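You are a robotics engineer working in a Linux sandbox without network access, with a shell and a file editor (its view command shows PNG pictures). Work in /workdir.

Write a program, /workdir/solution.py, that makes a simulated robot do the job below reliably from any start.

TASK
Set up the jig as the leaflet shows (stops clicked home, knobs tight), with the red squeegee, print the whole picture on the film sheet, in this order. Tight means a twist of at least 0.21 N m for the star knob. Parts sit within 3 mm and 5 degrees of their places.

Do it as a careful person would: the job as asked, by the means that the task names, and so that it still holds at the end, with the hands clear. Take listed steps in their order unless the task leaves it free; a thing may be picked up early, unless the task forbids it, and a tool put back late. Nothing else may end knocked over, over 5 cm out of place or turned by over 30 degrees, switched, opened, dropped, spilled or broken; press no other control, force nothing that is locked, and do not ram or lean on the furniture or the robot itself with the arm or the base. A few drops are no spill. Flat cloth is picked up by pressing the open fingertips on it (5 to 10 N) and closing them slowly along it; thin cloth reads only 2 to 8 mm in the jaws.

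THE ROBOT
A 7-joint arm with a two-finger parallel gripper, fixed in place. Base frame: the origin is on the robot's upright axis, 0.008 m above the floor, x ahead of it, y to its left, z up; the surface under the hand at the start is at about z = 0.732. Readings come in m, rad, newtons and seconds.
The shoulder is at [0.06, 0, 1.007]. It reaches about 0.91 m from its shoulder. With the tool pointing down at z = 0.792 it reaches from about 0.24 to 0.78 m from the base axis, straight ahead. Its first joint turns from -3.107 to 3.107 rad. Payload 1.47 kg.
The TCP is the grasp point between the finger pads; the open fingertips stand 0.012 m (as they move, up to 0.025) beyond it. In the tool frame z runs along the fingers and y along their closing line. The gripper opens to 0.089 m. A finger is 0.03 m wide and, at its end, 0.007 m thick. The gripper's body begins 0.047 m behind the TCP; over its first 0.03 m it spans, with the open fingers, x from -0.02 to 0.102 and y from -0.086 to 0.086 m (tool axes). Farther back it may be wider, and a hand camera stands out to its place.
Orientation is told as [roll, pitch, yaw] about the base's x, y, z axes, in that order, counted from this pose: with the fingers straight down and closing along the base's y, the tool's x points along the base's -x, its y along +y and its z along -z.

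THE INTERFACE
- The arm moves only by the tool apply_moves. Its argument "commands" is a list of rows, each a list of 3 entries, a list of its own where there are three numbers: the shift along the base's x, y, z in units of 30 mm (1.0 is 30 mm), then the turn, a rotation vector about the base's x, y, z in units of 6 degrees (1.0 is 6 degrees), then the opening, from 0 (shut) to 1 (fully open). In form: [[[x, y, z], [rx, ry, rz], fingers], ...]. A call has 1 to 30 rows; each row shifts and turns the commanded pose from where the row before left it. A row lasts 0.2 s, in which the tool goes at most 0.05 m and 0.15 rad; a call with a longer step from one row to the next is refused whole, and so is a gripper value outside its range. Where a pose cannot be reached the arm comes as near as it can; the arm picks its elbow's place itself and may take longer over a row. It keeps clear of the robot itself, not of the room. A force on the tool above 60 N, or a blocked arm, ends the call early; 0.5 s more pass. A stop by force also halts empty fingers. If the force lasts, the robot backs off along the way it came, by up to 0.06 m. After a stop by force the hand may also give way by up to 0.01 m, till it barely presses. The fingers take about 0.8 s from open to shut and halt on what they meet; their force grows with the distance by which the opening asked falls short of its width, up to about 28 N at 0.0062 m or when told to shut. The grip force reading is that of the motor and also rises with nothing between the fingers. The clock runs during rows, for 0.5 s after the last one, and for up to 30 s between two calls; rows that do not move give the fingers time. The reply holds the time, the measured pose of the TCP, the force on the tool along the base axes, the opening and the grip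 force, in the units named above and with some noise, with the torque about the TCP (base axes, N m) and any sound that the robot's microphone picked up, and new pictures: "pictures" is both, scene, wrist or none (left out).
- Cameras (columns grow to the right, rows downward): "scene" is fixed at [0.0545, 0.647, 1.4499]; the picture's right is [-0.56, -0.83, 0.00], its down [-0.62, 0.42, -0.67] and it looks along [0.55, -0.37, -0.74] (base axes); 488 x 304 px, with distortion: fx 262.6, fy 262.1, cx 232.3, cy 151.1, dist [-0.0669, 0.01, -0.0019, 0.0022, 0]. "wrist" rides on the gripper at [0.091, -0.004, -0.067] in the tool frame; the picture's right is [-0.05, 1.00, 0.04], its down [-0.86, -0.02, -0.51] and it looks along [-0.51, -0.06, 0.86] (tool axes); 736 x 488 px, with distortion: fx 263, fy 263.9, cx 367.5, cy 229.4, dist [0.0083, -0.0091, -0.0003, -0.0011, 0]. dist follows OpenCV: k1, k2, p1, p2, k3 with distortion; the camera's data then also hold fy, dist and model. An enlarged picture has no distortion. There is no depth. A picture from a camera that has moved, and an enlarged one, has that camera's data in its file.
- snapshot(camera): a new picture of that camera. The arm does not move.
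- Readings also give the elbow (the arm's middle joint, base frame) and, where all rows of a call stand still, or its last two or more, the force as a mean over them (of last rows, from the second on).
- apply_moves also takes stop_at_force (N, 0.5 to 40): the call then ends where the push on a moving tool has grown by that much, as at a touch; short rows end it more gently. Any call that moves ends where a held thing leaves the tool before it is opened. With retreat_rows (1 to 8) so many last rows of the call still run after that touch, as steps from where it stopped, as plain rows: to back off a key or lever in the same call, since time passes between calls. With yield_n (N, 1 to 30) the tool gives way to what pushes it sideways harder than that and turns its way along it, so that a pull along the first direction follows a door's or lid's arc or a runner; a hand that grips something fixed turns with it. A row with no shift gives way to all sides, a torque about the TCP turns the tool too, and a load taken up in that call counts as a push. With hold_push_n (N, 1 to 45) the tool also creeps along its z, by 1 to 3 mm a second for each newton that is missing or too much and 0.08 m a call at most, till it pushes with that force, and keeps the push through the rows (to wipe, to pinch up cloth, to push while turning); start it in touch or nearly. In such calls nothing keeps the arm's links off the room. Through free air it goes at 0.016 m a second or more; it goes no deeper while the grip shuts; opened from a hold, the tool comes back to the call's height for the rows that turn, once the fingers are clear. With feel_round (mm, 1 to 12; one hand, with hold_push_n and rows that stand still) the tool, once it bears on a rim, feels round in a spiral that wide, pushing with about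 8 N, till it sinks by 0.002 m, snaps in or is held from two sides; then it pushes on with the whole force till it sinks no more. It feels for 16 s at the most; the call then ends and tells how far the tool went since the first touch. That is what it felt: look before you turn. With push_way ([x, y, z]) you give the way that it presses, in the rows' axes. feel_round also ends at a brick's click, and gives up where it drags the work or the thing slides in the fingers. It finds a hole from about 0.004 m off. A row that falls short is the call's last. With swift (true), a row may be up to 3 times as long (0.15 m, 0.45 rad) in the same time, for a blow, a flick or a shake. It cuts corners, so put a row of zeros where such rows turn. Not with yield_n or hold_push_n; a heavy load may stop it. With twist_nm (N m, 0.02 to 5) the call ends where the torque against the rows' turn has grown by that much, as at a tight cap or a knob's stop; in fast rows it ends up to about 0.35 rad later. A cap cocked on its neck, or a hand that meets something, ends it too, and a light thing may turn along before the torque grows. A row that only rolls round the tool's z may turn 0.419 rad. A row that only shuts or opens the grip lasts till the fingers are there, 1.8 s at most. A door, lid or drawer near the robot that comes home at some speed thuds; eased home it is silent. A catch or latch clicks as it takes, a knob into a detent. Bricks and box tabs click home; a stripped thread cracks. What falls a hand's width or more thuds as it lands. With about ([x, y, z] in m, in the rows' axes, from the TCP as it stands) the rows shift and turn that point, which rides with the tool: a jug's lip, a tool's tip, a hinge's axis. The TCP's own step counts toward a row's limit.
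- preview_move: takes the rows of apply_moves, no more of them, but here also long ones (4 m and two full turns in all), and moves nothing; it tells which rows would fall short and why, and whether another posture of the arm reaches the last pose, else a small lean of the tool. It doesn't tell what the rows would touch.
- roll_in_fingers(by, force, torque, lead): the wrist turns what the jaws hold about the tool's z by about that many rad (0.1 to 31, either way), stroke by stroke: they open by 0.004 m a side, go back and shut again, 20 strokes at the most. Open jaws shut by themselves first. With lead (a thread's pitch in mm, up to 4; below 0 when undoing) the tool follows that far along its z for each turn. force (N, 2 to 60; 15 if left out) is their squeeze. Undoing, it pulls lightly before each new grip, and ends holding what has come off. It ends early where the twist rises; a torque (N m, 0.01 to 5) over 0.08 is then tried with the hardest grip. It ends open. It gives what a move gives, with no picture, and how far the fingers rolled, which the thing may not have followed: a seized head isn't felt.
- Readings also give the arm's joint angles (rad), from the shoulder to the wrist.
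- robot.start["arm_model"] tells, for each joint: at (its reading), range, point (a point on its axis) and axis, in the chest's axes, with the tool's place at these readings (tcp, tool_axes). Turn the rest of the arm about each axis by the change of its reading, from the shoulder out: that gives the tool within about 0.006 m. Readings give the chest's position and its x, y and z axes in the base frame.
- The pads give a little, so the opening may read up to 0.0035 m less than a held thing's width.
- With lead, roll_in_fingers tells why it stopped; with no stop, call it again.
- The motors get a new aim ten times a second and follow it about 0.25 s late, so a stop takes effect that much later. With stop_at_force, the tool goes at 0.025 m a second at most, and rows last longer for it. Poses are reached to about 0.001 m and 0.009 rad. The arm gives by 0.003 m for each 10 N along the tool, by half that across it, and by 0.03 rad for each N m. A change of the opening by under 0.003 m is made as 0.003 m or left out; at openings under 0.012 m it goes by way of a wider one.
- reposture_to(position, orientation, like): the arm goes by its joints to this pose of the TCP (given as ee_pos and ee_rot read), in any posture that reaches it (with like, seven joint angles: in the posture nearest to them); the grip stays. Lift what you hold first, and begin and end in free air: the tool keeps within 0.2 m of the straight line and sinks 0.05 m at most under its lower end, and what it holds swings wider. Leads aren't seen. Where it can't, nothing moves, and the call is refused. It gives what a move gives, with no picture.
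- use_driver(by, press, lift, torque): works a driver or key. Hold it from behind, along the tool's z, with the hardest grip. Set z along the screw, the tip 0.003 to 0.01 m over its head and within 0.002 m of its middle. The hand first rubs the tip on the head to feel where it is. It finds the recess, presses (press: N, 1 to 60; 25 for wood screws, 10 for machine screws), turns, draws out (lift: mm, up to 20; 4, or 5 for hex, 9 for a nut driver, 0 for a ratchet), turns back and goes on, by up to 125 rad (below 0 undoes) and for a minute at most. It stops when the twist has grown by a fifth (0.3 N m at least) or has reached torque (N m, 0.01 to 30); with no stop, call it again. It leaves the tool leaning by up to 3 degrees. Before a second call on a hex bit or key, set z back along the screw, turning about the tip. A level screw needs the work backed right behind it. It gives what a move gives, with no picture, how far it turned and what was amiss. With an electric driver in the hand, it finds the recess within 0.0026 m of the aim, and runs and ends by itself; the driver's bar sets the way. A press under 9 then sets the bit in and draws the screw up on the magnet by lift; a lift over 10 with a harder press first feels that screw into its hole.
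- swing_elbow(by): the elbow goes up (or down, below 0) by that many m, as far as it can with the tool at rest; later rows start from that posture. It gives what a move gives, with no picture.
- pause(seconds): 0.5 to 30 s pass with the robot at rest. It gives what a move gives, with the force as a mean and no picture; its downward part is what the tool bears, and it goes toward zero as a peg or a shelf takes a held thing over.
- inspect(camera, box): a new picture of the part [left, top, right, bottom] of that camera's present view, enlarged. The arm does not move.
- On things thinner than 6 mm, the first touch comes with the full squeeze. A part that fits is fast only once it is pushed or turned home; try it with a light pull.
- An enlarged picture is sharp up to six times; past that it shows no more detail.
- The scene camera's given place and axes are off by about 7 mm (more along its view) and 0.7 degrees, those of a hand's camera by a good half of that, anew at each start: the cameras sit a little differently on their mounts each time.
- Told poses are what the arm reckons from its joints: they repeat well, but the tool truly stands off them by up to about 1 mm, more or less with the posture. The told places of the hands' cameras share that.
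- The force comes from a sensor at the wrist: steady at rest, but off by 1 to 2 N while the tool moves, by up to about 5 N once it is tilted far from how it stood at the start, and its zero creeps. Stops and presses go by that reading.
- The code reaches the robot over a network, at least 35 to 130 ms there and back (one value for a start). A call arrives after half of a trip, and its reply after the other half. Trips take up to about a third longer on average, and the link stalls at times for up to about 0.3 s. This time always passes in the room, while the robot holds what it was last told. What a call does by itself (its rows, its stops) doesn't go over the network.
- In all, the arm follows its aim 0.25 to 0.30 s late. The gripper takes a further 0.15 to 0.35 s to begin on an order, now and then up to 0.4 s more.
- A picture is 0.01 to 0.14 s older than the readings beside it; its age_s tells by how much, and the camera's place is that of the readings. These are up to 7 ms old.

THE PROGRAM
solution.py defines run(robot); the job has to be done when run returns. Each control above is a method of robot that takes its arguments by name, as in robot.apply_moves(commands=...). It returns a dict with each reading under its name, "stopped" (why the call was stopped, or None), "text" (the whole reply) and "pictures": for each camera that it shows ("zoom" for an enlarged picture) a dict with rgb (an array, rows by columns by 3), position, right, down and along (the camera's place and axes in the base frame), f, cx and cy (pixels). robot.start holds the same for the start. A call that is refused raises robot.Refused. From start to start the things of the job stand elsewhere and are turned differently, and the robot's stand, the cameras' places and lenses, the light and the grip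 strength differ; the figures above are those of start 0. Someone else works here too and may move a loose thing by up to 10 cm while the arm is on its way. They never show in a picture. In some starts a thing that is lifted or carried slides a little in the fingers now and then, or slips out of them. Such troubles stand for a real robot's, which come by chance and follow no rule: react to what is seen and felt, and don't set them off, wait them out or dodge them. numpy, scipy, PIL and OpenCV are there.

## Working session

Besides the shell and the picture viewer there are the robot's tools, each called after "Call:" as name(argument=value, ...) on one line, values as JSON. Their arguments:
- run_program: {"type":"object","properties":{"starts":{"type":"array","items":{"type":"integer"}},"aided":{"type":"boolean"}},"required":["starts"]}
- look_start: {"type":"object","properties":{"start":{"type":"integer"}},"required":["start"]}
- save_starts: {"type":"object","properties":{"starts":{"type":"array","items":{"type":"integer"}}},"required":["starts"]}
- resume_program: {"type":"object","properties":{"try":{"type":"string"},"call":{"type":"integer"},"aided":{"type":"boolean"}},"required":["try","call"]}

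Start 0 reads:
time_s: 0.0
ee_pos: [0.4094, -0.1928, 1.0387]
ee_rot: [0.0, 0.0, 0.0]
force: [0.0, 0.0, 0.0]
ft_torque: [0.0, 0.0, 0.0]
grip_width: 0.0888
grasp_force: 0.0
joint angles: [-0.672, -0.274, 0.148, 2.114, 0.042, 1.299, 2.601]
elbow: [0.0422, 0.024, 1.303]
chest position: [-0.0001, -0.0001, 1.0071]
chest axes: [[1.0, 0.0, 0.0], [0.0, 1.0, 0.0], [0.0, 0.0, 1.0]]
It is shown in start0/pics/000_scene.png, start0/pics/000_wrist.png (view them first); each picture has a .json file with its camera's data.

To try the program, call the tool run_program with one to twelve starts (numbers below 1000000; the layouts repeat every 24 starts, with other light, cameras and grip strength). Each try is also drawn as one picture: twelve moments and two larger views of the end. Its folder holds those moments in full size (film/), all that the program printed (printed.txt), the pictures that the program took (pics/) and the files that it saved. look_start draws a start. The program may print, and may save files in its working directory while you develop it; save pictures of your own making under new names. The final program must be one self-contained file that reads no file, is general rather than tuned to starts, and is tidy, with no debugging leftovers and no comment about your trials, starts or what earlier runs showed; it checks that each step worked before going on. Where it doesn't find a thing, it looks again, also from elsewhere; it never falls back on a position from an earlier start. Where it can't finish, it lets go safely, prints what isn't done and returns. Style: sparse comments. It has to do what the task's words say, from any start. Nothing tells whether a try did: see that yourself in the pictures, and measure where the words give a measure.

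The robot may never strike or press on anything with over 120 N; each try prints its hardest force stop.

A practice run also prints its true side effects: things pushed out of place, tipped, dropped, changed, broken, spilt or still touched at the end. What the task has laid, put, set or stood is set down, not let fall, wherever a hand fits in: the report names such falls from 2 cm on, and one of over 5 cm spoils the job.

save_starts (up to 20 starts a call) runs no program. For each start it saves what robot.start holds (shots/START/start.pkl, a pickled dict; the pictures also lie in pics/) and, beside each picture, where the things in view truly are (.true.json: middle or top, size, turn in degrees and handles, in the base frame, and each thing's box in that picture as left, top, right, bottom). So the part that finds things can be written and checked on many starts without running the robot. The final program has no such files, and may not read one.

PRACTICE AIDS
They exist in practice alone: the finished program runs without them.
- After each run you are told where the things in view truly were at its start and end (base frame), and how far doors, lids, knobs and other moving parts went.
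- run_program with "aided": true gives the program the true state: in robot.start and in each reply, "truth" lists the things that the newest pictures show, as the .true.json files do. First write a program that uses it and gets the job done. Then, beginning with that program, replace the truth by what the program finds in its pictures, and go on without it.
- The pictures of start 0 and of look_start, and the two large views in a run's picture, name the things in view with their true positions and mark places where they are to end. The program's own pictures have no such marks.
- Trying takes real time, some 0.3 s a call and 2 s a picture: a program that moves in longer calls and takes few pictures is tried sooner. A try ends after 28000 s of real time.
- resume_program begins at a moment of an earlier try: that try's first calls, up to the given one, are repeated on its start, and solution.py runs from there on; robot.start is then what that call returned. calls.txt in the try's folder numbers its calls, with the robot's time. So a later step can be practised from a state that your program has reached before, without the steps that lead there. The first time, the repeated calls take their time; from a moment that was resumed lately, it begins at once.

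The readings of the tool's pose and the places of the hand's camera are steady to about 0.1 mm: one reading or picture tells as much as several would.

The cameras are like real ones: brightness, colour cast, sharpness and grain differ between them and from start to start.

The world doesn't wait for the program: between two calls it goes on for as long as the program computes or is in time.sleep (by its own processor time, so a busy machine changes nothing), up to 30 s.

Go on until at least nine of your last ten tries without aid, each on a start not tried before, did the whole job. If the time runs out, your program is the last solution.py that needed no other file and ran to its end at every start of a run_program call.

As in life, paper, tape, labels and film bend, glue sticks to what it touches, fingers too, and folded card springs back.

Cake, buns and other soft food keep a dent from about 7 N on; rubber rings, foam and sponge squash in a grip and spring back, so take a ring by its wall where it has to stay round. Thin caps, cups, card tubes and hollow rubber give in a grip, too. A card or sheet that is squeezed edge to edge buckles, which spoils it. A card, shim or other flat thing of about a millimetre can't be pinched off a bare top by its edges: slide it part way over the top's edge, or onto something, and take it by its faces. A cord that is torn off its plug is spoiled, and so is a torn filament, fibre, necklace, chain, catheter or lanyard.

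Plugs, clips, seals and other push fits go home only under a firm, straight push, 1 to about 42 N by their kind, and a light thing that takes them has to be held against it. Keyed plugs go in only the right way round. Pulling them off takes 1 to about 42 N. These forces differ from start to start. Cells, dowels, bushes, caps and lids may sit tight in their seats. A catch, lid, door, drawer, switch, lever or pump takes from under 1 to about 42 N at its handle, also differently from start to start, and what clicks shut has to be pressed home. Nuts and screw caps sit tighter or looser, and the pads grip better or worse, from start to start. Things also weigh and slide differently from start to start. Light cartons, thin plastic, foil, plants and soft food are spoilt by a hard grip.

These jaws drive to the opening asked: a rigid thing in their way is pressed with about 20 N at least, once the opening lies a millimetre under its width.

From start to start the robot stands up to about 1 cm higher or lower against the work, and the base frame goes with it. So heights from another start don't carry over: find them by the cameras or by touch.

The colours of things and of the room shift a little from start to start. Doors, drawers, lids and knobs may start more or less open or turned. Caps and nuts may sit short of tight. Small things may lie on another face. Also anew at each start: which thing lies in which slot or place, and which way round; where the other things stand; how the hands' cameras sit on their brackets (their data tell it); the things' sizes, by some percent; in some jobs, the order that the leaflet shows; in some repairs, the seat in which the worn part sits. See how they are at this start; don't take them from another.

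```bash
cd /workdir; ls -laR . | head -50; cat start0/pics/*.json; nproc; python3 -c "import cv2, scipy, numpy; print(cv2.__version__, scipy.__version__, numpy.__version__)"
```

```text
.:
total 16
drwxr-xr-x  4 agent agent 4096 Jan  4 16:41 .
drwxr-xr-x 22 root  root  4096 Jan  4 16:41 ..
drwxr-xr-x  2 agent agent 4096 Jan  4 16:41 pics
drwxr-xr-x  3 agent agent 4096 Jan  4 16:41 start0

./pics:
total 8
drwxr-xr-x 2 agent agent 4096 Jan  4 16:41 .
drwxr-xr-x 4 agent agent 4096 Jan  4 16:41 ..

./start0:
total 12
drwxr-xr-x 3 agent agent 4096 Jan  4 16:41 .
drwxr-xr-x 4 agent agent 4096 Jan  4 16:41 ..
drwxr-xr-x 2 agent agent 4096 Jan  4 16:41 pics

./start0/pics:
total 776
drwxr-xr-x 2 agent agent   4096 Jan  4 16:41 .
drwxr-xr-x 3 agent agent   4096 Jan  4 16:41 ..
-rw-r--r-- 1 agent agent    275 Jan  1  1970 000_scene.json
-rw-r--r-- 1 agent agent 235705 Jan  1  1970 000_scene.png
-rw-r--r-- 1 agent agent    280 Jan  1  1970 000_wrist.json
-rw-r--r-- 1 agent agent 538293 Jan  1  1970 000_wrist.png
{"position": [0.0545, 0.647, 1.4499], "right": [-0.5605, -0.8281, 0.0], "down": [-0.6157, 0.4167, -0.6688], "along": [0.5539, -0.3749, -0.7434], "f": 262.6, "cx": 232.3, "cy": 151.1, "fy": 262.1, "dist": [-0.0669, 0.01, -0.0019, 0.0022, 0], "model": "radial", "age_s": 0.097}{"position": [0.3182, -0.1969, 1.1052], "right": [0.0461, 0.9983, -0.0354], "down": [0.8579, -0.0214, 0.5133], "along": [0.5116, -0.054, -0.8575], "f": 263.0, "cx": 367.5, "cy": 229.4, "fy": 263.9, "dist": [0.0083, -0.0091, -0.0003, -0.0011, 0], "model": "radial", "age_s": 0.043}2
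4.12.0 1.16.1 2.3.5
```

View /workdir/start0/pics/000_scene.png

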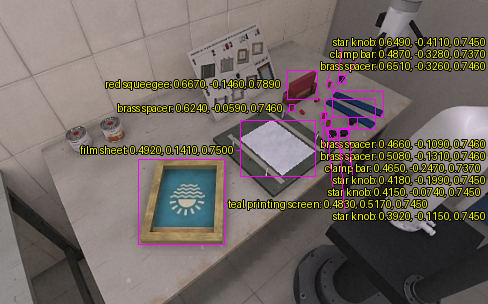

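View /workdir/start0/pics/000_wrist.png

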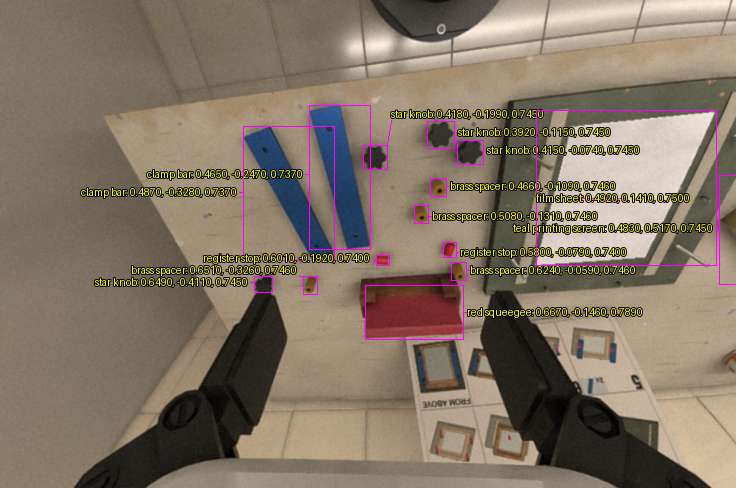

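Call:
save_starts(starts=[0,1,2,3,4,5,6,7,8,9,10,11])

```text
shots/0: start.pkl, pics/000_scene.true.json, pics/000_wrist.true.json
shots/1: start.pkl, pics/000_scene.true.json, pics/000_wrist.true.json
shots/2: start.pkl, pics/000_scene.true.json, pics/000_wrist.true.json
shots/3: start.pkl, pics/000_scene.true.json, pics/000_wrist.true.json
shots/4: start.pkl, pics/000_scene.true.json, pics/000_wrist.true.json
shots/5: start.pkl, pics/000_scene.true.json, pics/000_wrist.true.json
shots/6: start.pkl, pics/000_scene.true.json, pics/000_wrist.true.json
shots/7: start.pkl, pics/000_scene.true.json, pics/000_wrist.true.json
shots/8: start.pkl, pics/000_scene.true.json, pics/000_wrist.true.json
shots/9: start.pkl, pics/000_scene.true.json, pics/000_wrist.true.json
shots/10: start.pkl, pics/000_scene.true.json, pics/000_wrist.true.json
shots/11: start.pkl, pics/000_scene.true.json, pics/000_wrist.true.json
```

Call:
look_start(start=1)

```text
time_s: 0.0
ee_pos: [0.3957, -0.3368, 1.0823]
ee_rot: [0.002, 0.0, 0.0]
force: [0.0, 0.0, 0.0]
ft_torque: [0.0, 0.0, 0.0]
grip_width: 0.0888
grasp_force: 0.0
joint angles: [-0.78, -0.01, -0.009, 1.723, 0.002, 1.429, 2.353]
elbow: [0.095, -0.035, 1.3009]
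chest position: [0.0001, 0.0001, 1.007]
chest axes: [[1.0, -0.0003, 0.0], [0.0003, 1.0, 0.0], [0.0, 0.0, 1.0]]
pictures: runs/002_start1/pics/000_scene.png, runs/002_start1/pics/000_wrist.png
```

```bash
cd /workdir; cat shots/0/pics/000_scene.true.json; echo; cat shots/0/pics/000_wrist.true.json; echo; python3 -c "
import pickle
d=pickle.load(open('shots/0/start.pkl','rb'))
for k,v in d.items():
    if k=='pictures':
        for c,p in v.items():
            print(c,{a:(b if a!='rgb' else b.shape) for a,b in p.items()})
    else: print(k,repr(v))
"; ls shots/0 shots/0/pics
```

```text
{"time_s": 0.0, "things": [{"name": "teal printing screen", "centre": [0.483, 0.517, 0.745], "size": [0.23, 0.29, 0.025], "yaw": 56.0, "tilt": 0, "foot_top_z": [0.732, 0.757], "box": [138, 159, 224, 244]}, {"name": "brass spacer", "centre": [0.624, -0.059, 0.746], "size": [0.018, 0.018, 0.027], "yaw": 92.0, "tilt": 0, "foot_top_z": [0.732, 0.759], "box": [289, 104, 294, 111]}, {"name": "brass spacer", "centre": [0.466, -0.109, 0.746], "size": [0.018, 0.018, 0.027], "yaw": -10.0, "tilt": 0, "foot_top_z": [0.732, 0.759], "box": [325, 119, 331, 127]}, {"name": "brass spacer", "centre": [0.508, -0.131, 0.746], "size": [0.018, 0.018, 0.027], "yaw": 160.0, "tilt": 0, "foot_top_z": [0.732, 0.759], "box": [321, 112, 327, 119]}, {"name": "brass spacer", "centre": [0.651, -0.326, 0.746], "size": [0.018, 0.018, 0.027], "yaw": 72.0, "tilt": 0, "foot_top_z": [0.732, 0.759], "box": [327, 81, 332, 88]}, {"name": "clamp bar", "centre": [0.465, -0.247, 0.737], "size": [0.04, 0.22, 0.009], "yaw": -82.0, "tilt": 0, "foot_top_z": [0.732, 0.741], "box": [325, 99, 375, 129]}, {"name": "clamp bar", "centre": [0.487, -0.328, 0.737], "size": [0.04, 0.22, 0.009], "yaw": -73.0, "tilt": 0, "foot_top_z": [0.732, 0.741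], "box": [332, 91, 383, 117]}, {"name": "register stop", "centre": [0.601, -0.192, 0.74], "size": [0.016, 0.016, 0.021], "yaw": -80.0, "tilt": 90, "foot_top_z": [0.732, 0.748]}, {"name": "register stop", "centre": [0.58, -0.079, 0.74], "size": [0.016, 0.016, 0.021], "yaw": 170.0, "tilt": 90, "foot_top_z": [0.732, 0.748]}, {"name": "star knob", "centre": [0.418, -0.199, 0.745], "size": [0.033, 0.029, 0.026], "yaw": 90.0, "tilt": 0, "foot_top_z": [0.732, 0.758], "box": [348, 117, 357, 126]}, {"name": "star knob", "centre": [0.415, -0.074, 0.745], "size": [0.033, 0.029, 0.026], "yaw": -97.0, "tilt": 0, "foot_top_z": [0.732, 0.758], "box": [328, 129, 337, 138]}, {"name": "star knob", "centre": [0.392, -0.115, 0.745], "size": [0.033, 0.029, 0.026], "yaw": 98.0, "tilt": 0, "foot_top_z": [0.732, 0.758], "box": [339, 128, 349, 137]}, {"name": "star knob", "centre": [0.649, -0.411, 0.745], "size": [0.033, 0.029, 0.026], "yaw": -14.0, "tilt": 0, "foot_top_z": [0.732, 0.758], "box": [338, 75, 345, 83]}, {"name": "red squeegee", "centre": [0.667, -0.146, 0.789], "size": [0.15, 0.098, 0.022], "yaw": -86.0, "tilt": 90, "foot_top_z": [0.74, 0.838], "box": [287, 70, 317, 99]}, {"name": "film sheet", "centre": [0.492, 0.141, 0.75], "corners": [[0.608, 0.065, 0.75], [0.595, 0.235, 0.75], [0.375, 0.218, 0.75], [0.389, 0.048, 0.75]], "top_z": 0.751, "own_corners": [[0.375, 0.218, 0.75], [0.389, 0.048, 0.75], [0.608, 0.065, 0.75], [0.595, 0.235, 0.75]], "lies_open": 1.0, "box": [240, 120, 315, 176]}]}
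{"time_s": 0.0, "things": [{"name": "teal printing screen", "centre": [0.483, 0.517, 0.745], "size": [0.23, 0.29, 0.025], "yaw": 56.0, "tilt": 0, "foot_top_z": [0.732, 0.757], "box": [719, 175, 778, 284]}, {"name": "brass spacer", "centre": [0.624, -0.059, 0.746], "size": [0.018, 0.018, 0.027], "yaw": 92.0, "tilt": 0, "foot_top_z": [0.732, 0.759], "box": [451, 262, 466, 280]}, {"name": "brass spacer", "centre": [0.466, -0.109, 0.746], "size": [0.018, 0.018, 0.027], "yaw": -10.0, "tilt": 0, "foot_top_z": [0.732, 0.759], "box": [430, 178, 446, 196]}, {"name": "brass spacer", "centre": [0.508, -0.131, 0.746], "size": [0.018, 0.018, 0.027], "yaw": 160.0, "tilt": 0, "foot_top_z": [0.732, 0.759], "box": [414, 205, 428, 223]}, {"name": "brass spacer", "centre": [0.651, -0.326, 0.746], "size": [0.018, 0.018, 0.027], "yaw": 72.0, "tilt": 0, "foot_top_z": [0.732, 0.759], "box": [303, 276, 317, 294]}, {"name": "clamp bar", "centre": [0.465, -0.247, 0.737], "size": [0.04, 0.22, 0.009], "yaw": -82.0, "tilt": 0, "foot_top_z": [0.732, 0.741], "box": [309, 105, 370, 249]}, {"name": "clamp bar", "centre": [0.487, -0.328, 0.737], "size": [0.04, 0.22, 0.009], "yaw": -73.0, "tilt": 0, "foot_top_z": [0.732, 0.741], "box": [243, 126, 334, 260]}, {"name": "register stop", "centre": [0.601, -0.192, 0.74], "size": [0.016, 0.016, 0.021], "yaw": -80.0, "tilt": 90, "foot_top_z": [0.732, 0.748], "box": [376, 255, 389, 265]}, {"name": "register stop", "centre": [0.58, -0.079, 0.74], "size": [0.016, 0.016, 0.021], "yaw": 170.0, "tilt": 90, "foot_top_z": [0.732, 0.748], "box": [443, 242, 456, 257]}, {"name": "star knob", "centre": [0.418, -0.199, 0.745], "size": [0.033, 0.029, 0.026], "yaw": 90.0, "tilt": 0, "foot_top_z": [0.732, 0.758], "box": [363, 145, 387, 169]}, {"name": "star knob", "centre": [0.415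, -0.074, 0.745], "size": [0.033, 0.029, 0.026], "yaw": -97.0, "tilt": 0, "foot_top_z": [0.732, 0.758], "box": [457, 140, 483, 164]}, {"name": "star knob", "centre": [0.392, -0.115, 0.745], "size": [0.033, 0.029, 0.026], "yaw": 98.0, "tilt": 0, "foot_top_z": [0.732, 0.758], "box": [427, 121, 454, 148]}, {"name": "star knob", "centre": [0.649, -0.411, 0.745], "size": [0.033, 0.029, 0.026], "yaw": -14.0, "tilt": 0, "foot_top_z": [0.732, 0.758], "box": [254, 276, 272, 292]}, {"name": "red squeegee", "centre": [0.667, -0.146, 0.789], "size": [0.15, 0.098, 0.022], "yaw": -86.0, "tilt": 90, "foot_top_z": [0.74, 0.838], "box": [365, 285, 463, 339]}, {"name": "film sheet", "centre": [0.492, 0.141, 0.75], "corners": [[0.608, 0.065, 0.75], [0.595, 0.235, 0.75], [0.375, 0.218, 0.75], [0.389, 0.048, 0.75]], "top_z": 0.751, "own_corners": [[0.375, 0.218, 0.75], [0.389, 0.048, 0.75], [0.608, 0.065, 0.75], [0.595, 0.235, 0.75]], "lies_open": 1.0, "box": [536, 110, 716, 265]}]}
stopped None
text 'time_s: 0.0\nee_pos: [0.4094, -0.1928, 1.0387]\nee_rot: [0.0, 0.0, 0.0]\nforce: [0.0, 0.0, 0.0]\nft_torque: [0.0, 0.0, 0.0]\ngrip_width: 0.0888\ngrasp_force: 0.0\njoint angles: [-0.672, -0.274, 0.148, 2.114, 0.042, 1.299, 2.601]\nelbow: [0.0422, 0.024, 1.303]\nchest position: [-0.0001, -0.0001, 1.0071]\nchest axes: [[1.0, 0.0, 0.0], [0.0, 1.0, 0.0], [0.0, 0.0, 1.0]]'
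time_s 0.0
ee_pos [0.4094, -0.1928, 1.0387]
ee_rot [0.0, 0.0, 0.0]
force [0.0, 0.0, 0.0]
ft_torque [0.0, 0.0, 0.0]
grip_width 0.0888
grasp_force 0.0
joint angles [-0.672, -0.274, 0.148, 2.114, 0.042, 1.299, 2.601]
elbow [0.0422, 0.024, 1.303]
chest position [-0.0001, -0.0001, 1.0071]
chest axes [[1.0, 0.0, 0.0], [0.0, 1.0, 0.0], [0.0, 0.0, 1.0]]
scene {'position': array([0.0545, 0.647 , 1.4499]), 'right': array([-0.5605, -0.8281,  0.    ]), 'down': array([-0.6157,  0.4167, -0.6688]), 'along': array([ 0.5539, -0.3749, -0.7434]), 'f': 262.6, 'cx': 232.3, 'cy': 151.1, 'fy': 262.1, 'dist': array([-0.0669,  0.01  , -0.0019,  0.0022,  0.    ]), 'model': 'radial', 'age_s': 0.097, 'rgb': (304, 488, 3)}
wrist {'position': array([ 0.3182, -0.1969,  1.1052]), 'right': array([ 0.0461,  0.9983, -0.0354]), 'down': array([ 0.8579, -0.0214,  0.5133]), 'along': array([ 0.5116, -0.054 , -0.8575]), 'f': 263.0, 'cx': 367.5, 'cy': 229.4, 'fy': 263.9, 'dist': array([ 0.0083, -0.0091, -0.0003, -0.0011,  0.    ]), 'model': 'radial', 'age_s': 0.043, 'rgb': (488, 736, 3)}
arm_model {'at': [-0.67248, -0.27332, 0.14835, 2.11412, 0.04171, 1.29818, 2.60106], 'range': [[-3.05433, 3.05433], [-2.02458, 2.05949], [-3.05433, 3.05433], [-0.05236, 3.15905], [-3.05433, 3.05433], [-1.65806, 3.10669], [-3.05433, 3.05433]], 'point': [[0.06, 0.0, 0.0], [0.06, 0.0, 0.0], [-0.0019, 0.0493, 0.2821], [0.0421, 0.0242, 0.2961], [0.3444, -0.1536, 0.2785], [0.3444, -0.1536, 0.2785], [0.4095, -0.1927, 0.1815]], 'axis': [[0.0, 0.0, 1.0], [0.623, 0.7822, 0.0], [-0.2112, 0.1682, 0.9629], [0.5048, 0.8623, -0.0399], [0.8256, -0.4958, -0.2693], [0.5149, 0.8573, 0.0003], [0.0001, 0.0003, -1.0]], 'slides': [False, False, False, False, False, False, False], 'tcp': [0.4095, -0.1927, 0.0317], 'tool_axes': [[-1.0, 0.0003, -0.0001],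 [0.0003, 1.0, 0.0003], [0.0001, 0.0003, -1.0]]}
shots/0:
pics
start.pkl

shots/0/pics:
000_scene.json
000_scene.png
000_scene.true.json
000_wrist.json
000_wrist.png
000_wrist.true.json
```

View /workdir/runs/002_start1/pics/000_scene.png

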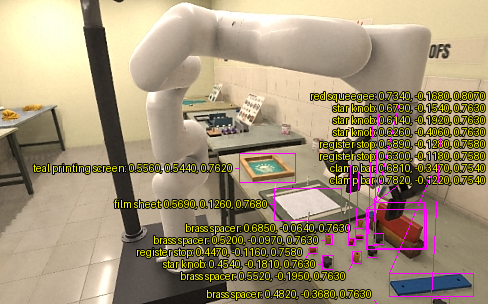

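View /workdir/runs/002_start1/pics/000_wrist.png

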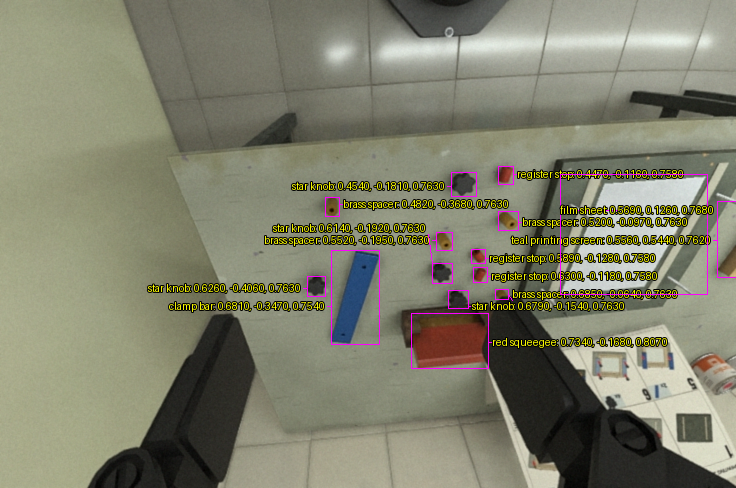

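Call:
save_starts(starts=[12,13,14,15,16,17,18,19,20,21,22,23])

```text
shots/12: start.pkl, pics/000_scene.true.json, pics/000_wrist.true.json
shots/13: start.pkl, pics/000_scene.true.json, pics/000_wrist.true.json
shots/14: start.pkl, pics/000_scene.true.json, pics/000_wrist.true.json
shots/15: start.pkl, pics/000_scene.true.json, pics/000_wrist.true.json
shots/16: start.pkl, pics/000_scene.true.json, pics/000_wrist.true.json
shots/17: start.pkl, pics/000_scene.true.json, pics/000_wrist.true.json
shots/18: start.pkl, pics/000_scene.true.json, pics/000_wrist.true.json
shots/19: start.pkl, pics/000_scene.true.json, pics/000_wrist.true.json
shots/20: start.pkl, pics/000_scene.true.json, pics/000_wrist.true.json
shots/21: start.pkl, pics/000_scene.true.json, pics/000_wrist.true.json
shots/22: start.pkl, pics/000_scene.true.json, pics/000_wrist.true.json
shots/23: start.pkl, pics/000_scene.true.json, pics/000_wrist.true.json
```

```bash
cd /workdir; mkdir -p dev v; cat > dev/sheet.py <<'E'
import pickle, numpy as np, cv2, json
for cam,sc,nc in (('scene',1,4),('wrist',0.66,4)):
  for part in range(2):
    ims=[]
    for s in range(part*12,part*12+12):
        d=pickle.load(open(f'shots/{s}/start.pkl','rb'))
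        im=d['pictures'][cam]['rgb'][:,:,::-1].copy()
        im=cv2.resize(im,(488,304 if cam=='scene' else 324),interpolation=cv2.INTER_AREA)
        cv2.putText(im,str(s),(5,20),0,0.7,(0,255,255),2)
        ims.append(im)
    cv2.imwrite(f'v/{cam}{part}.png',np.vstack([np.hstack(ims[i:i+nc]) for i in range(0,12,nc)]))
for s in range(24):
    d=pickle.load(open(f'shots/{s}/start.pkl','rb'))
    th={}
    for cam in ('scene','wrist'):
        for t in json.load(open(f'shots/{s}/pics/000_{cam}.true.json'))['things']:
            th[(t['name'],tuple(t['centre']))]=t
    w=d['pictures']['wrist']
    print('==',s,d['ee_pos'],d['ee_rot'],w['rgb'].shape,w['f'],w['cx'],w['cy'],w['dist'],np.round(w['position']-d['ee_pos'],4),w['along'])
    for k in sorted(th):
        t=th[k]; print('   ',t['name'],t['centre'],t.get('size'),t.get('yaw'),t.get('tilt'),t.get('foot_top_z'),t.get('corners',''))
E
python3 dev/sheet.py > v/all.txt; grep == v/all.txt; head -120 v/all.txt
```

```text
== 0 [0.4094, -0.1928, 1.0387] [0.0, 0.0, 0.0] (488, 736, 3) 263.0 367.5 229.4 [ 0.0083 -0.0091 -0.0003 -0.0011  0.    ] [-0.0912 -0.0041  0.0665] [ 0.5116 -0.054  -0.8575]
== 1 [0.3957, -0.3368, 1.0823] [0.002, 0.0, 0.0] (488, 736, 3) 283.4 364.9 242.9 [-0.0119 -0.008   0.0021 -0.0001  0.    ] [-0.0894 -0.0055  0.0603] [ 0.5254  0.0483 -0.8495]
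== 2 [0.2393, -0.2687, 1.0622] [0.002, 0.0, 0.0] (488, 736, 3) 244.2 378.3 258.6 [ 0.0002 -0.0033 -0.0011 -0.0002  0.    ] [-0.0872 -0.0003  0.0622] [ 0.5102  0.0078 -0.86  ]
== 3 [0.4308, 0.3156, 1.0411] [0.001, 0.0, 0.0] (488, 736, 3) 306.9 350.2 245.4 [ 0.0085 -0.0187  0.      0.0008  0.    ] [-0.0844 -0.0046  0.0613] [ 0.4618  0.0674 -0.8844]
== 4 [0.1697, 0.488, 1.0277] [-0.002, 0.0, 0.002] (488, 736, 3) 264.4 345.9 236.6 [ 0.0094 -0.0041 -0.0003 -0.0014  0.    ] [-0.0871 -0.0064  0.0655] [ 5.768e-01 -1.000e-04 -8.168e-01]
== 5 [0.2592, 0.4242, 0.9977] [-0.002, 0.0, 0.0] (488, 736, 3) 230.4 390.1 233.8 [ 0.0024  0.0042 -0.001   0.0008  0.    ] [-0.0908  0.005   0.0649] [ 0.5799  0.0026 -0.8147]
== 6 [0.4318, -0.0465, 1.0087] [0.0, 0.0, 0.0] (488, 736, 3) 265.9 390.1 243.5 [-0.0017  0.0084 -0.0009 -0.0003  0.    ] [-0.0888 -0.0015  0.0619] [ 0.5418  0.0135 -0.8404]
== 7 [0.3719, 0.1232, 1.0976] [0.0, 0.0, 0.0] (488, 736, 3) 280.2 364.3 234.1 [-0.0064 -0.0052 -0.0001  0.0009  0.    ] [-0.0877 -0.0015  0.0636] [ 0.5058  0.0114 -0.8626]
== 8 [0.45, -0.1084, 1.0581] [-0.002, -0.001, 0.0] (488, 736, 3) 241.2 363.4 244.2 [ 0.0397 -0.0023  0.0001 -0.0009  0.    ] [-0.0915 -0.0011  0.0614] [ 0.4571 -0.036  -0.8887]
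== 9 [0.2803, -0.4142, 1.0619] [0.0, 0.0, 0.0] (488, 736, 3) 268.1 357.2 238.2 [ 0.0289 -0.0091 -0.0025 -0.0017  0.    ] [-0.0956 -0.0054  0.0649] [ 0.4449  0.0133 -0.8955]
== 10 [0.5121, 0.007, 1.0403] [-0.002, 0.0, -0.001] (488, 736, 3) 239.3 379.5 243.5 [ 0.0096  0.005  -0.0007  0.      0.    ] [-0.09   -0.0041  0.0602] [ 0.4793 -0.0326 -0.8771]
== 11 [0.2154, 0.3998, 1.0817] [0.0, 0.0, 0.002] (488, 736, 3) 342.4 355.2 251.8 [-0.005  -0.0238  0.0006  0.0007  0.    ] [-0.0847  0.0017  0.0604] [ 0.5756  0.026  -0.8173]
== 12 [0.4224, -0.1465, 1.0264] [0.0, 0.002, 0.0] (488, 736, 3) 237.4 372.3 245.4 [ 0.0071  0.0065 -0.0009 -0.0011  0.    ] [-0.0841 -0.0067  0.0616] [ 0.546  -0.0024 -0.8378]
== 13 [0.3883, -0.1512, 1.074] [0.007, -0.001, -0.002] (488, 736, 3) 266.3 381.5 241.1 [ 0.0304 -0.0149 -0.0014  0.0013  0.    ] [-0.0927  0.0034  0.0635] [ 5.762e-01 -3.000e-04 -8.173e-01]
== 14 [0.4116, -0.3403, 1.0562] [0.0, 0.0, 0.0] (488, 736, 3) 244.0 356.8 248.6 [ 0.0328 -0.0011 -0.     -0.0004  0.    ] [-0.0916 -0.0012  0.0602] [ 0.5353 -0.0019 -0.8446]
== 15 [0.4289, 0.1363, 1.0378] [0.0, 0.0, 0.0] (488, 736, 3) 262.9 366.5 246.0 [ 0.0373 -0.0027  0.0008 -0.0004  0.    ] [-0.0835  0.0038  0.0598] [ 0.4917  0.0557 -0.869 ]
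== 16 [0.4409, -0.1253, 1.1071] [0.0, 0.0, -0.002] (488, 736, 3) 220.5 366.2 240.0 [ 0.0384 -0.0046  0.0003  0.0006  0.    ] [-0.0928  0.0031  0.0642] [ 0.4592 -0.0649 -0.886 ]
== 17 [0.3272, 0.2816, 1.0237] [0.0, -0.002, 0.002] (488, 736, 3) 254.0 361.6 237.5 [-0.0025 -0.0061 -0.0002 -0.      0.    ] [-0.0905  0.0032  0.0659] [ 0.468   0.0327 -0.8832]
== 18 [0.0745, 0.4878, 1.0481] [-0.002, 0.0, 0.002] (488, 736, 3) 239.2 369.0 238.8 [ 0.0188  0.0192 -0.0019  0.0012  0.    ] [-0.0829 -0.0008  0.0594] [ 0.4944  0.0545 -0.8675]
== 19 [0.2703, 0.453, 1.0562] [-0.001, 0.0, 0.002] (488, 736, 3) 208.0 362.5 242.7 [ 0.0548  0.0014 -0.0007 -0.0006  0.    ] [-0.085  -0.0031  0.0607] [ 0.4969 -0.0651 -0.8653]
== 20 [0.2304, -0.4351, 1.0362] [0.0, 0.0, 0.0] (488, 736, 3) 264.5 360.2 240.8 [ 0.0395 -0.0176  0.0014 -0.001   0.    ] [-0.0894  0.0006  0.0606] [ 0.54    0.009  -0.8416]
== 21 [0.442, -0.1585, 1.078] [0.0, 0.004, 0.002] (488, 736, 3) 258.8 365.2 235.9 [ 0.0038 -0.0071  0.0011 -0.0005  0.    ] [-0.0874 -0.0029  0.0642] [ 0.4385  0.0239 -0.8984]
== 22 [0.4529, 0.0941, 1.0038] [0.0, 0.0, 0.0] (488, 736, 3) 238.5 380.7 247.8 [ 0.0232 -0.0089  0.0002  0.0004  0.    ] [-0.0871 -0.0006  0.0613] [ 0.5817 -0.0648 -0.8109]
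== 23 [0.3786, 0.2663, 1.0687] [0.0, 0.0, 0.002] (488, 736, 3) 279.0 373.0 244.3 [-0.0037 -0.0021 -0.      0.      0.    ] [-0.0854 -0.0002  0.0606] [ 0.4781 -0.025  -0.8779]
== 0 [0.4094, -0.1928, 1.0387] [0.0, 0.0, 0.0] (488, 736, 3) 263.0 367.5 229.4 [ 0.0083 -0.0091 -0.0003 -0.0011  0.    ] [-0.0912 -0.0041  0.0665] [ 0.5116 -0.054  -0.8575]
    brass spacer [0.466, -0.109, 0.746] [0.018, 0.018, 0.027] -10.0 0 [0.732, 0.759] 
    brass spacer [0.508, -0.131, 0.746] [0.018, 0.018, 0.027] 160.0 0 [0.732, 0.759] 
    brass spacer [0.624, -0.059, 0.746] [0.018, 0.018, 0.027] 92.0 0 [0.732, 0.759] 
    brass spacer [0.651, -0.326, 0.746] [0.018, 0.018, 0.027] 72.0 0 [0.732, 0.759] 
    clamp bar [0.465, -0.247, 0.737] [0.04, 0.22, 0.009] -82.0 0 [0.732, 0.741] 
    clamp bar [0.487, -0.328, 0.737] [0.04, 0.22, 0.009] -73.0 0 [0.732, 0.741] 
    film sheet [0.492, 0.141, 0.75] None None None None [[0.608, 0.065, 0.75], [0.595, 0.235, 0.75], [0.375, 0.218, 0.75], [0.389, 0.048, 0.75]]
    red squeegee [0.667, -0.146, 0.789] [0.15, 0.098, 0.022] -86.0 90 [0.74, 0.838] 
    register stop [0.58, -0.079, 0.74] [0.016, 0.016, 0.021] 170.0 90 [0.732, 0.748] 
    register stop [0.601, -0.192, 0.74] [0.016, 0.016, 0.021] -80.0 90 [0.732, 0.748] 
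    star knob [0.392, -0.115, 0.745] [0.033, 0.029, 0.026] 98.0 0 [0.732, 0.758] 
    star knob [0.415, -0.074, 0.745] [0.033, 0.029, 0.026] -97.0 0 [0.732, 0.758] 
    star knob [0.418, -0.199, 0.745] [0.033, 0.029, 0.026] 90.0 0 [0.732, 0.758] 
    star knob [0.649, -0.411, 0.745] [0.033, 0.029, 0.026] -14.0 0 [0.732, 0.758] 
    teal printing screen [0.483, 0.517, 0.745] [0.23, 0.29, 0.025] 56.0 0 [0.732, 0.757] 
== 1 [0.3957, -0.3368, 1.0823] [0.002, 0.0, 0.0] (488, 736, 3) 283.4 364.9 242.9 [-0.0119 -0.008   0.0021 -0.0001  0.    ] [-0.0894 -0.0055  0.0603] [ 0.5254  0.0483 -0.8495]
    brass spacer [0.482, -0.368, 0.763] [0.018, 0.018, 0.027] -81.0 0 [0.75, 0.777] 
    brass spacer [0.52, -0.097, 0.763] [0.018, 0.018, 0.027] 80.0 0 [0.75, 0.777] 
    brass spacer [0.552, -0.195, 0.763] [0.018, 0.018, 0.027] -121.0 0 [0.75, 0.777] 
    brass spacer [0.685, -0.064, 0.763] [0.018, 0.018, 0.027] 177.0 0 [0.75, 0.777] 
    clamp bar [0.681, -0.347, 0.754] [0.04, 0.22, 0.009] 75.0 0 [0.75, 0.759] 
    clamp bar [0.782, -0.122, 0.754] [0.04, 0.22, 0.009] -176.0 0 [0.75, 0.759] 
    film sheet [0.569, 0.126, 0.768] None None None None [[0.683, 0.045, 0.768], [0.676, 0.215, 0.768], [0.456, 0.206, 0.768], [0.463, 0.036, 0.768]]
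    red squeegee [0.734, -0.168, 0.807] [0.15, 0.098, 0.022] -88.0 90 [0.758, 0.856] 
    register stop [0.447, -0.116, 0.758] [0.016, 0.016, 0.021] -34.0 90 [0.75, 0.766] 
    register stop [0.589, -0.128, 0.758] [0.016, 0.016, 0.021] 38.0 90 [0.75, 0.766] 
    register stop [0.63, -0.118, 0.758] [0.016, 0.016, 0.021] 166.0 90 [0.75, 0.766] 
    star knob [0.454, -0.181, 0.763] [0.033, 0.029, 0.026] -128.0 0 [0.75, 0.776] 
    star knob [0.614, -0.192, 0.763] [0.033, 0.029, 0.026] 169.0 0 [0.75, 0.776] 
    star knob [0.626, -0.406, 0.763] [0.033, 0.029, 0.026] 105.0 0 [0.75, 0.776] 
    star knob [0.679, -0.154, 0.763] [0.033, 0.029, 0.026] -23.0 0 [0.75, 0.776] 
    teal printing screen [0.556, 0.544, 0.762] [0.23, 0.29, 0.025] -3.0 0 [0.75, 0.775] 
== 2 [0.2393, -0.2687, 1.0622] [0.002, 0.0, 0.0] (488, 736, 3) 244.2 378.3 258.6 [ 0.0002 -0.0033 -0.0011 -0.0002  0.    ] [-0.0872 -0.0003  0.0622] [ 0.5102  0.0078 -0.86  ]
    brass spacer [0.381, -0.273, 0.752] [0.018, 0.018, 0.027] 173.0 0 [0.738, 0.765] 
    brass spacer [0.492, -0.337, 0.752] [0.018, 0.018, 0.027] -46.0 0 [0.738, 0.765] 
    brass spacer [0.656, -0.199, 0.752] [0.018, 0.018, 0.027] -76.0 0 [0.738, 0.765] 
    brass spacer [0.727, -0.367, 0.752] [0.018, 0.018, 0.027] -156.0 0 [0.738, 0.765] 
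    clamp bar [0.33, -0.59, 0.743] [0.04, 0.22, 0.009] -149.0 0 [0.738, 0.747] 
    clamp bar [0.383, -0.445, 0.743] [0.04, 0.22, 0.009] -102.0 0 [0.738, 0.747] 
    film sheet [0.436, -0.065, 0.757] None None None None [[0.538, -0.159, 0.756], [0.553, 0.01, 0.757], [0.333, 0.029, 0.756], [0.319, -0.14, 0.757]]
    red squeegee [0.562, -0.377, 0.795] [0.15, 0.098, 0.022] -95.0 90 [0.746, 0.844] 
    register stop [0.343, -0.356, 0.746] [0.016, 0.016, 0.021] -103.0 90 [0.738, 0.754] 
    register stop [0.452, -0.288, 0.746] [0.016, 0.016, 0.021] 80.0 90 [0.738, 0.754] 
    register stop [0.63, -0.278, 0.746] [0.016, 0.016, 0.021] -53.0 90 [0.738, 0.754] 
    star knob [0.293, -0.237, 0.751] [0.033, 0.029, 0.026] -121.0 0 [0.738, 0.764] 
    star knob [0.314, -0.302, 0.751] [0.033, 0.029, 0.026] 97.0 0 [0.738, 0.764] 
    star knob [0.506, -0.283, 0.751] [0.033, 0.029, 0.026] 164.0 0 [0.738, 0.764] 
    star knob [0.683, -0.422, 0.751] [0.033, 0.029, 0.026] -139.0 0 [0.738, 0.764] 
    teal printing screen [0.537, 0.339, 0.751] [0.23, 0.29, 0.025] 39.0 0 [0.738, 0.763] 
== 3 [0.4308, 0.3156, 1.0411] [0.001, 0.0, 0.0] (488, 736, 3) 306.9 350.2 245.4 [ 0.0085 -0.0187  0.      0.0008  0.    ] [-0.0844 -0.0046  0.0613] [ 0.4618  0.0674 -0.8844]
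    brass spacer [0.409, 0.151, 0.75] [0.018, 0.018, 0.027] 72.0 0 [0.736, 0.763] 
    brass spacer [0.434, 0.076, 0.75] [0.018, 0.018, 0.027] -125.0 0 [0.736, 0.763] 
    brass spacer [0.534, 0.103, 0.75] [0.018, 0.018, 0.027] -17.0 0 [0.736, 0.763] 
    brass spacer [0.567, 0.258, 0.75] [0.018, 0.018, 0.027] -38.0 0 [0.736, 0.763] 
    clamp bar [0.592, 0.046, 0.741] [0.04, 0.22, 0.009] -50.0 0 [0.736, 0.745] 
    clamp bar [0.726, 0.009, 0.741] [0.04, 0.22, 0.009] 128.0 0 [0.736, 0.745] 
    film sheet [0.324, 0.386, 0.754] None None None None [[0.462, 0.405, 0.754], [0.341, 0.524, 0.754], [0.187, 0.368, 0.754], [0.308, 0.248, 0.754]]
    leaflet [0.617, 0.643, 0.859] [0.39, 0.179, 0.246] -49.0 0 [0.736, 0.982] 
    red squeegee [0.645, 0.285, 0.793] [0.15, 0.098, 0.022] -45.0 90 [0.744, 0.842] 
    register stop [0.558, 0.422, 0.744] [0.016, 0.016, 0.021] 68.0 90 [0.736, 0.752] 
    register stop [0.58, 0.289, 0.744] [0.016, 0.016, 0.021] -95.0 90 [0.736, 0.752] 
    star knob [0.406, 0.203, 0.749] [0.033, 0.029, 0.026] 123.0 0 [0.736, 0.762] 
    star knob [0.476, 0.174, 0.749] [0.033, 0.029, 0.026] 2.0 0 [0.736, 0.762] 
    star knob [0.521, 0.321, 0.749] [0.033, 0.029, 0.026] -103.0 0 [0.736, 0.762] 
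    star knob [0.739, 0.189, 0.749] [0.033, 0.029, 0.026] 104.0 0 [0.736, 0.762] 
    teal printing screen [0.118, 0.649, 0.749] [0.23, 0.29, 0.025] 120.0 0 [0.736, 0.761] 
== 4 [0.1697, 0.488, 1.0277] [-0.002, 0.0, 0.002] (488, 736, 3) 264.4 345.9 236.6 [ 0.0094 -0.0041 -0.0003 -0.0014  0.    ] [-0.0871 -0.0064  0.0655] [ 5.768e-01 -1.000e-04 -8.168e-01]
    brass spacer [0.403, 0.147, 0.747] [0.018, 0.018, 0.027] 42.0 0 [0.733, 0.76] 
    brass spacer [0.592, 0.461, 0.747] [0.018, 0.018, 0.027] -28.0 0 [0.733, 0.76] 
    brass spacer [0.702, 0.382, 0.747] [0.018, 0.018, 0.027] -81.0 0 [0.733, 0.76] 
    brass spacer [0.717, 0.233, 0.747] [0.018, 0.018, 0.027] 23.0 0 [0.733, 0.76] 
    clamp bar [0.548, 0.184, 0.738] [0.04, 0.22, 0.009] -63.0 0 [0.733, 0.742] 
    clamp bar [0.728, 0.146, 0.738] [0.04, 0.22, 0.009] -52.0 0 [0.733, 0.742] 
    film sheet [0.311, 0.435, 0.752] None None None None [[0.447, 0.464, 0.751], [0.317, 0.574, 0.752], [0.175, 0.406, 0.751], [0.305, 0.296, 0.752]]
    red squeegee [0.639, 0.358, 0.79] [0.15, 0.098, 0.022] -40.0 90 [0.741, 0.839] 
    register stop [0.427, 0.308, 0.741] [0.016, 0.016, 0.021] 66.0 90 [0.733, 0.749] 
    register stop [0.536, 0.257, 0.741] [0.016, 0.016, 0.021] -28.0 90 [0.733, 0.749] 
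    register stop [0.605, 0.096, 0.741] [0.016, 0.016, 0.021] 102.0 90 [0.733, 0.749] 
    star knob [0.501, 0.318, 0.746] [0.033, 0.029, 0.026] -162.0 0 [0.733, 0.759] 
    star knob [0.524, 0.38, 0.746] [0.033, 0.029, 0.026] -56.0 0 [0.733, 0.759] 
    star knob [0.652, 0.16, 0.746] [0.033, 0.029, 0.026] 128.0 0 [0.733, 0.759] 
    star knob [0.672, 0.423, 0.746] [0.033, 0.029, 0.026] -54.0 0 [0.733, 0.759] 
    teal printing screen [0.072, 0.71, 0.746] [0.23, 0.29, 0.025] -69.0 0 [0.733, 0.758] 
== 5 [0.2592, 0.4242, 0.9977] [-0.002, 0.0, 0.0] (488, 736, 3) 230.4 390.1 233.8 [ 0.0024  0.0042 -0.001   0.0008  0.    ] [-0.0908  0.005   0.0649] [ 0.5799  0.0026 -0.8147]
    brass spacer [0.401, 0.213, 0.745] [0.018, 0.018, 0.027] -116.0 0 [0.732, 0.759] 
    brass spacer [0.467, 0.151, 0.745] [0.018, 0.018, 0.027] -30.0 0 [0.732, 0.759] 
    brass spacer [0.546, 0.431, 0.745] [0.018, 0.018, 0.027] 141.0 0 [0.732, 0.759] 
    brass spacer [0.608, 0.007, 0.745] [0.018, 0.018, 0.027] -100.0 0 [0.732, 0.759] 
    clamp bar [0.565, 0.182, 0.736] [0.04, 0.22, 0.009] -45.0 0 [0.732, 0.741] 
    clamp bar [0.659, 0.163, 0.736] [0.04, 0.22, 0.009] -51.0 0 [0.732, 0.741] 
    film sheet [0.301, 0.423, 0.75] None None None None [[0.437, 0.454, 0.75], [0.305, 0.562, 0.75], [0.166, 0.392, 0.75], [0.297, 0.284, 0.75]]
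    red squeegee [0.63, 0.351, 0.789] [0.15, 0.098, 0.022] -39.0 90 [0.74, 0.838] 
    register stop [0.355, 0.209, 0.74] [0.016, 0.016, 0.021] 160.0 90 [0.732, 0.748] 
    register stop [0.44, 0.299, 0.74] [0.016, 0.016, 0.021] 124.0 90 [0.732, 0.748] 
    register stop [0.662, 0.397, 0.74] [0.016, 0.016, 0.021] 58.0 90 [0.732, 0.748] 
    star knob [0.355, 0.168, 0.745] [0.033, 0.029, 0.026] -136.0 0 [0.732, 0.758] 
    star knob [0.407, 0.273, 0.745] [0.033, 0.029, 0.026] 37.0 0 [0.732, 0.758] 
    star knob [0.469, 0.264, 0.745] [0.033, 0.029, 0.026] -88.0 0 [0.732, 0.758] 
    star knob [0.523, 0.316, 0.745] [0.033, 0.029, 0.026] -132.0 0 [0.732, 0.758] 
    teal printing screen [0.013, 0.747, 0.744] [0.23, 0.29, 0.025] -132.0 0 [0.732, 0.757] 
== 6 [0.4318, -0.0465, 1.0087] [0.0, 0.0, 0.0] (488, 736, 3) 265.9 390.1 243.5 [-0.0017  0.0084 -0.0009 -0.0003  0.    ] [-0.0888 -0.0015  0.0619] [ 0.5418  0.0135 -0.8404]
    brass spacer [0.229, 0.086, 0.752] [0.018, 0.018, 0.027] 111.0 0 [0.739, 0.766] 
    brass spacer [0.383, -0.2, 0.752] [0.018, 0.018, 0.027] -53.0 0 [0.739, 0.766] 
    brass spacer [0.6, -0.122, 0.752] [0.018, 0.018, 0.027] -104.0 0 [0.739, 0.766] 
    brass spacer [0.629, -0.373, 0.752] [0.018, 0.018, 0.027] -102.0 0 [0.739, 0.766] 
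    clamp bar [0.321, -0.361, 0.743] [0.04, 0.22, 0.009] 88.0 0 [0.739, 0.748] 
    clamp bar [0.415, -0.542, 0.743] [0.04, 0.22, 0.009] -84.0 0 [0.739, 0.748] 
    film sheet [0.392, 0.037, 0.757] None None None None [[0.498, -0.054, 0.757], [0.506, 0.116, 0.757], [0.287, 0.127, 0.757], [0.278, -0.043, 0.757]]
    red squeegee [0.53, -0.271, 0.796] [0.15, 0.098, 0.022] -93.0 90 [0.747, 0.845] 
    register stop [0.411, -0.293, 0.747] [0.016, 0.016, 0.021] -44.0 90 [0.739, 0.755] 
    register stop [0.447, -0.292, 0.747] [0.016, 0.016, 0.021] -67.0 90 [0.739, 0.755] 
    register stop [0.612, -0.083, 0.747] [0.016, 0.016, 0.021] 12.0 90 [0.739, 0.755] 
    star knob [0.317, -0.214, 0.752] [0.033, 0.029, 0.026] 21.0 0 [0.739, 0.765] 
    star knob [0.365, -0.152, 0.752] [0.033, 0.029, 0.026] -156.0 0 [0.739, 0.765] 
    star knob [0.467, -0.163, 0.752] [0.033, 0.029, 0.026] 166.0 0 [0.739, 0.765] 
    star knob [0.627, 0.003, 0.752] [0.033, 0.029, 0.026] -125.0 0 [0.739, 0.765] 
    teal printing screen [0.474, 0.391, 0.751] [0.23, 0.29, 0.025] 92.0 0 [0.739, 0.764] 
== 7 [0.3719, 0.1232, 1.0976] [0.0, 0.0, 0.0] (488, 736, 3) 280.2 364.3 234.1 [-0.0064 -0.0052 -0.0001  0.0009  0.    ] [-0.0877 -0.0015  0.0636] [ 0.5058  0.0114 -0.8626]
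    brass spacer [0.532, 0.076, 0.746] [0.018, 0.018, 0.027] 137.0 0 [0.732, 0.759] 
```

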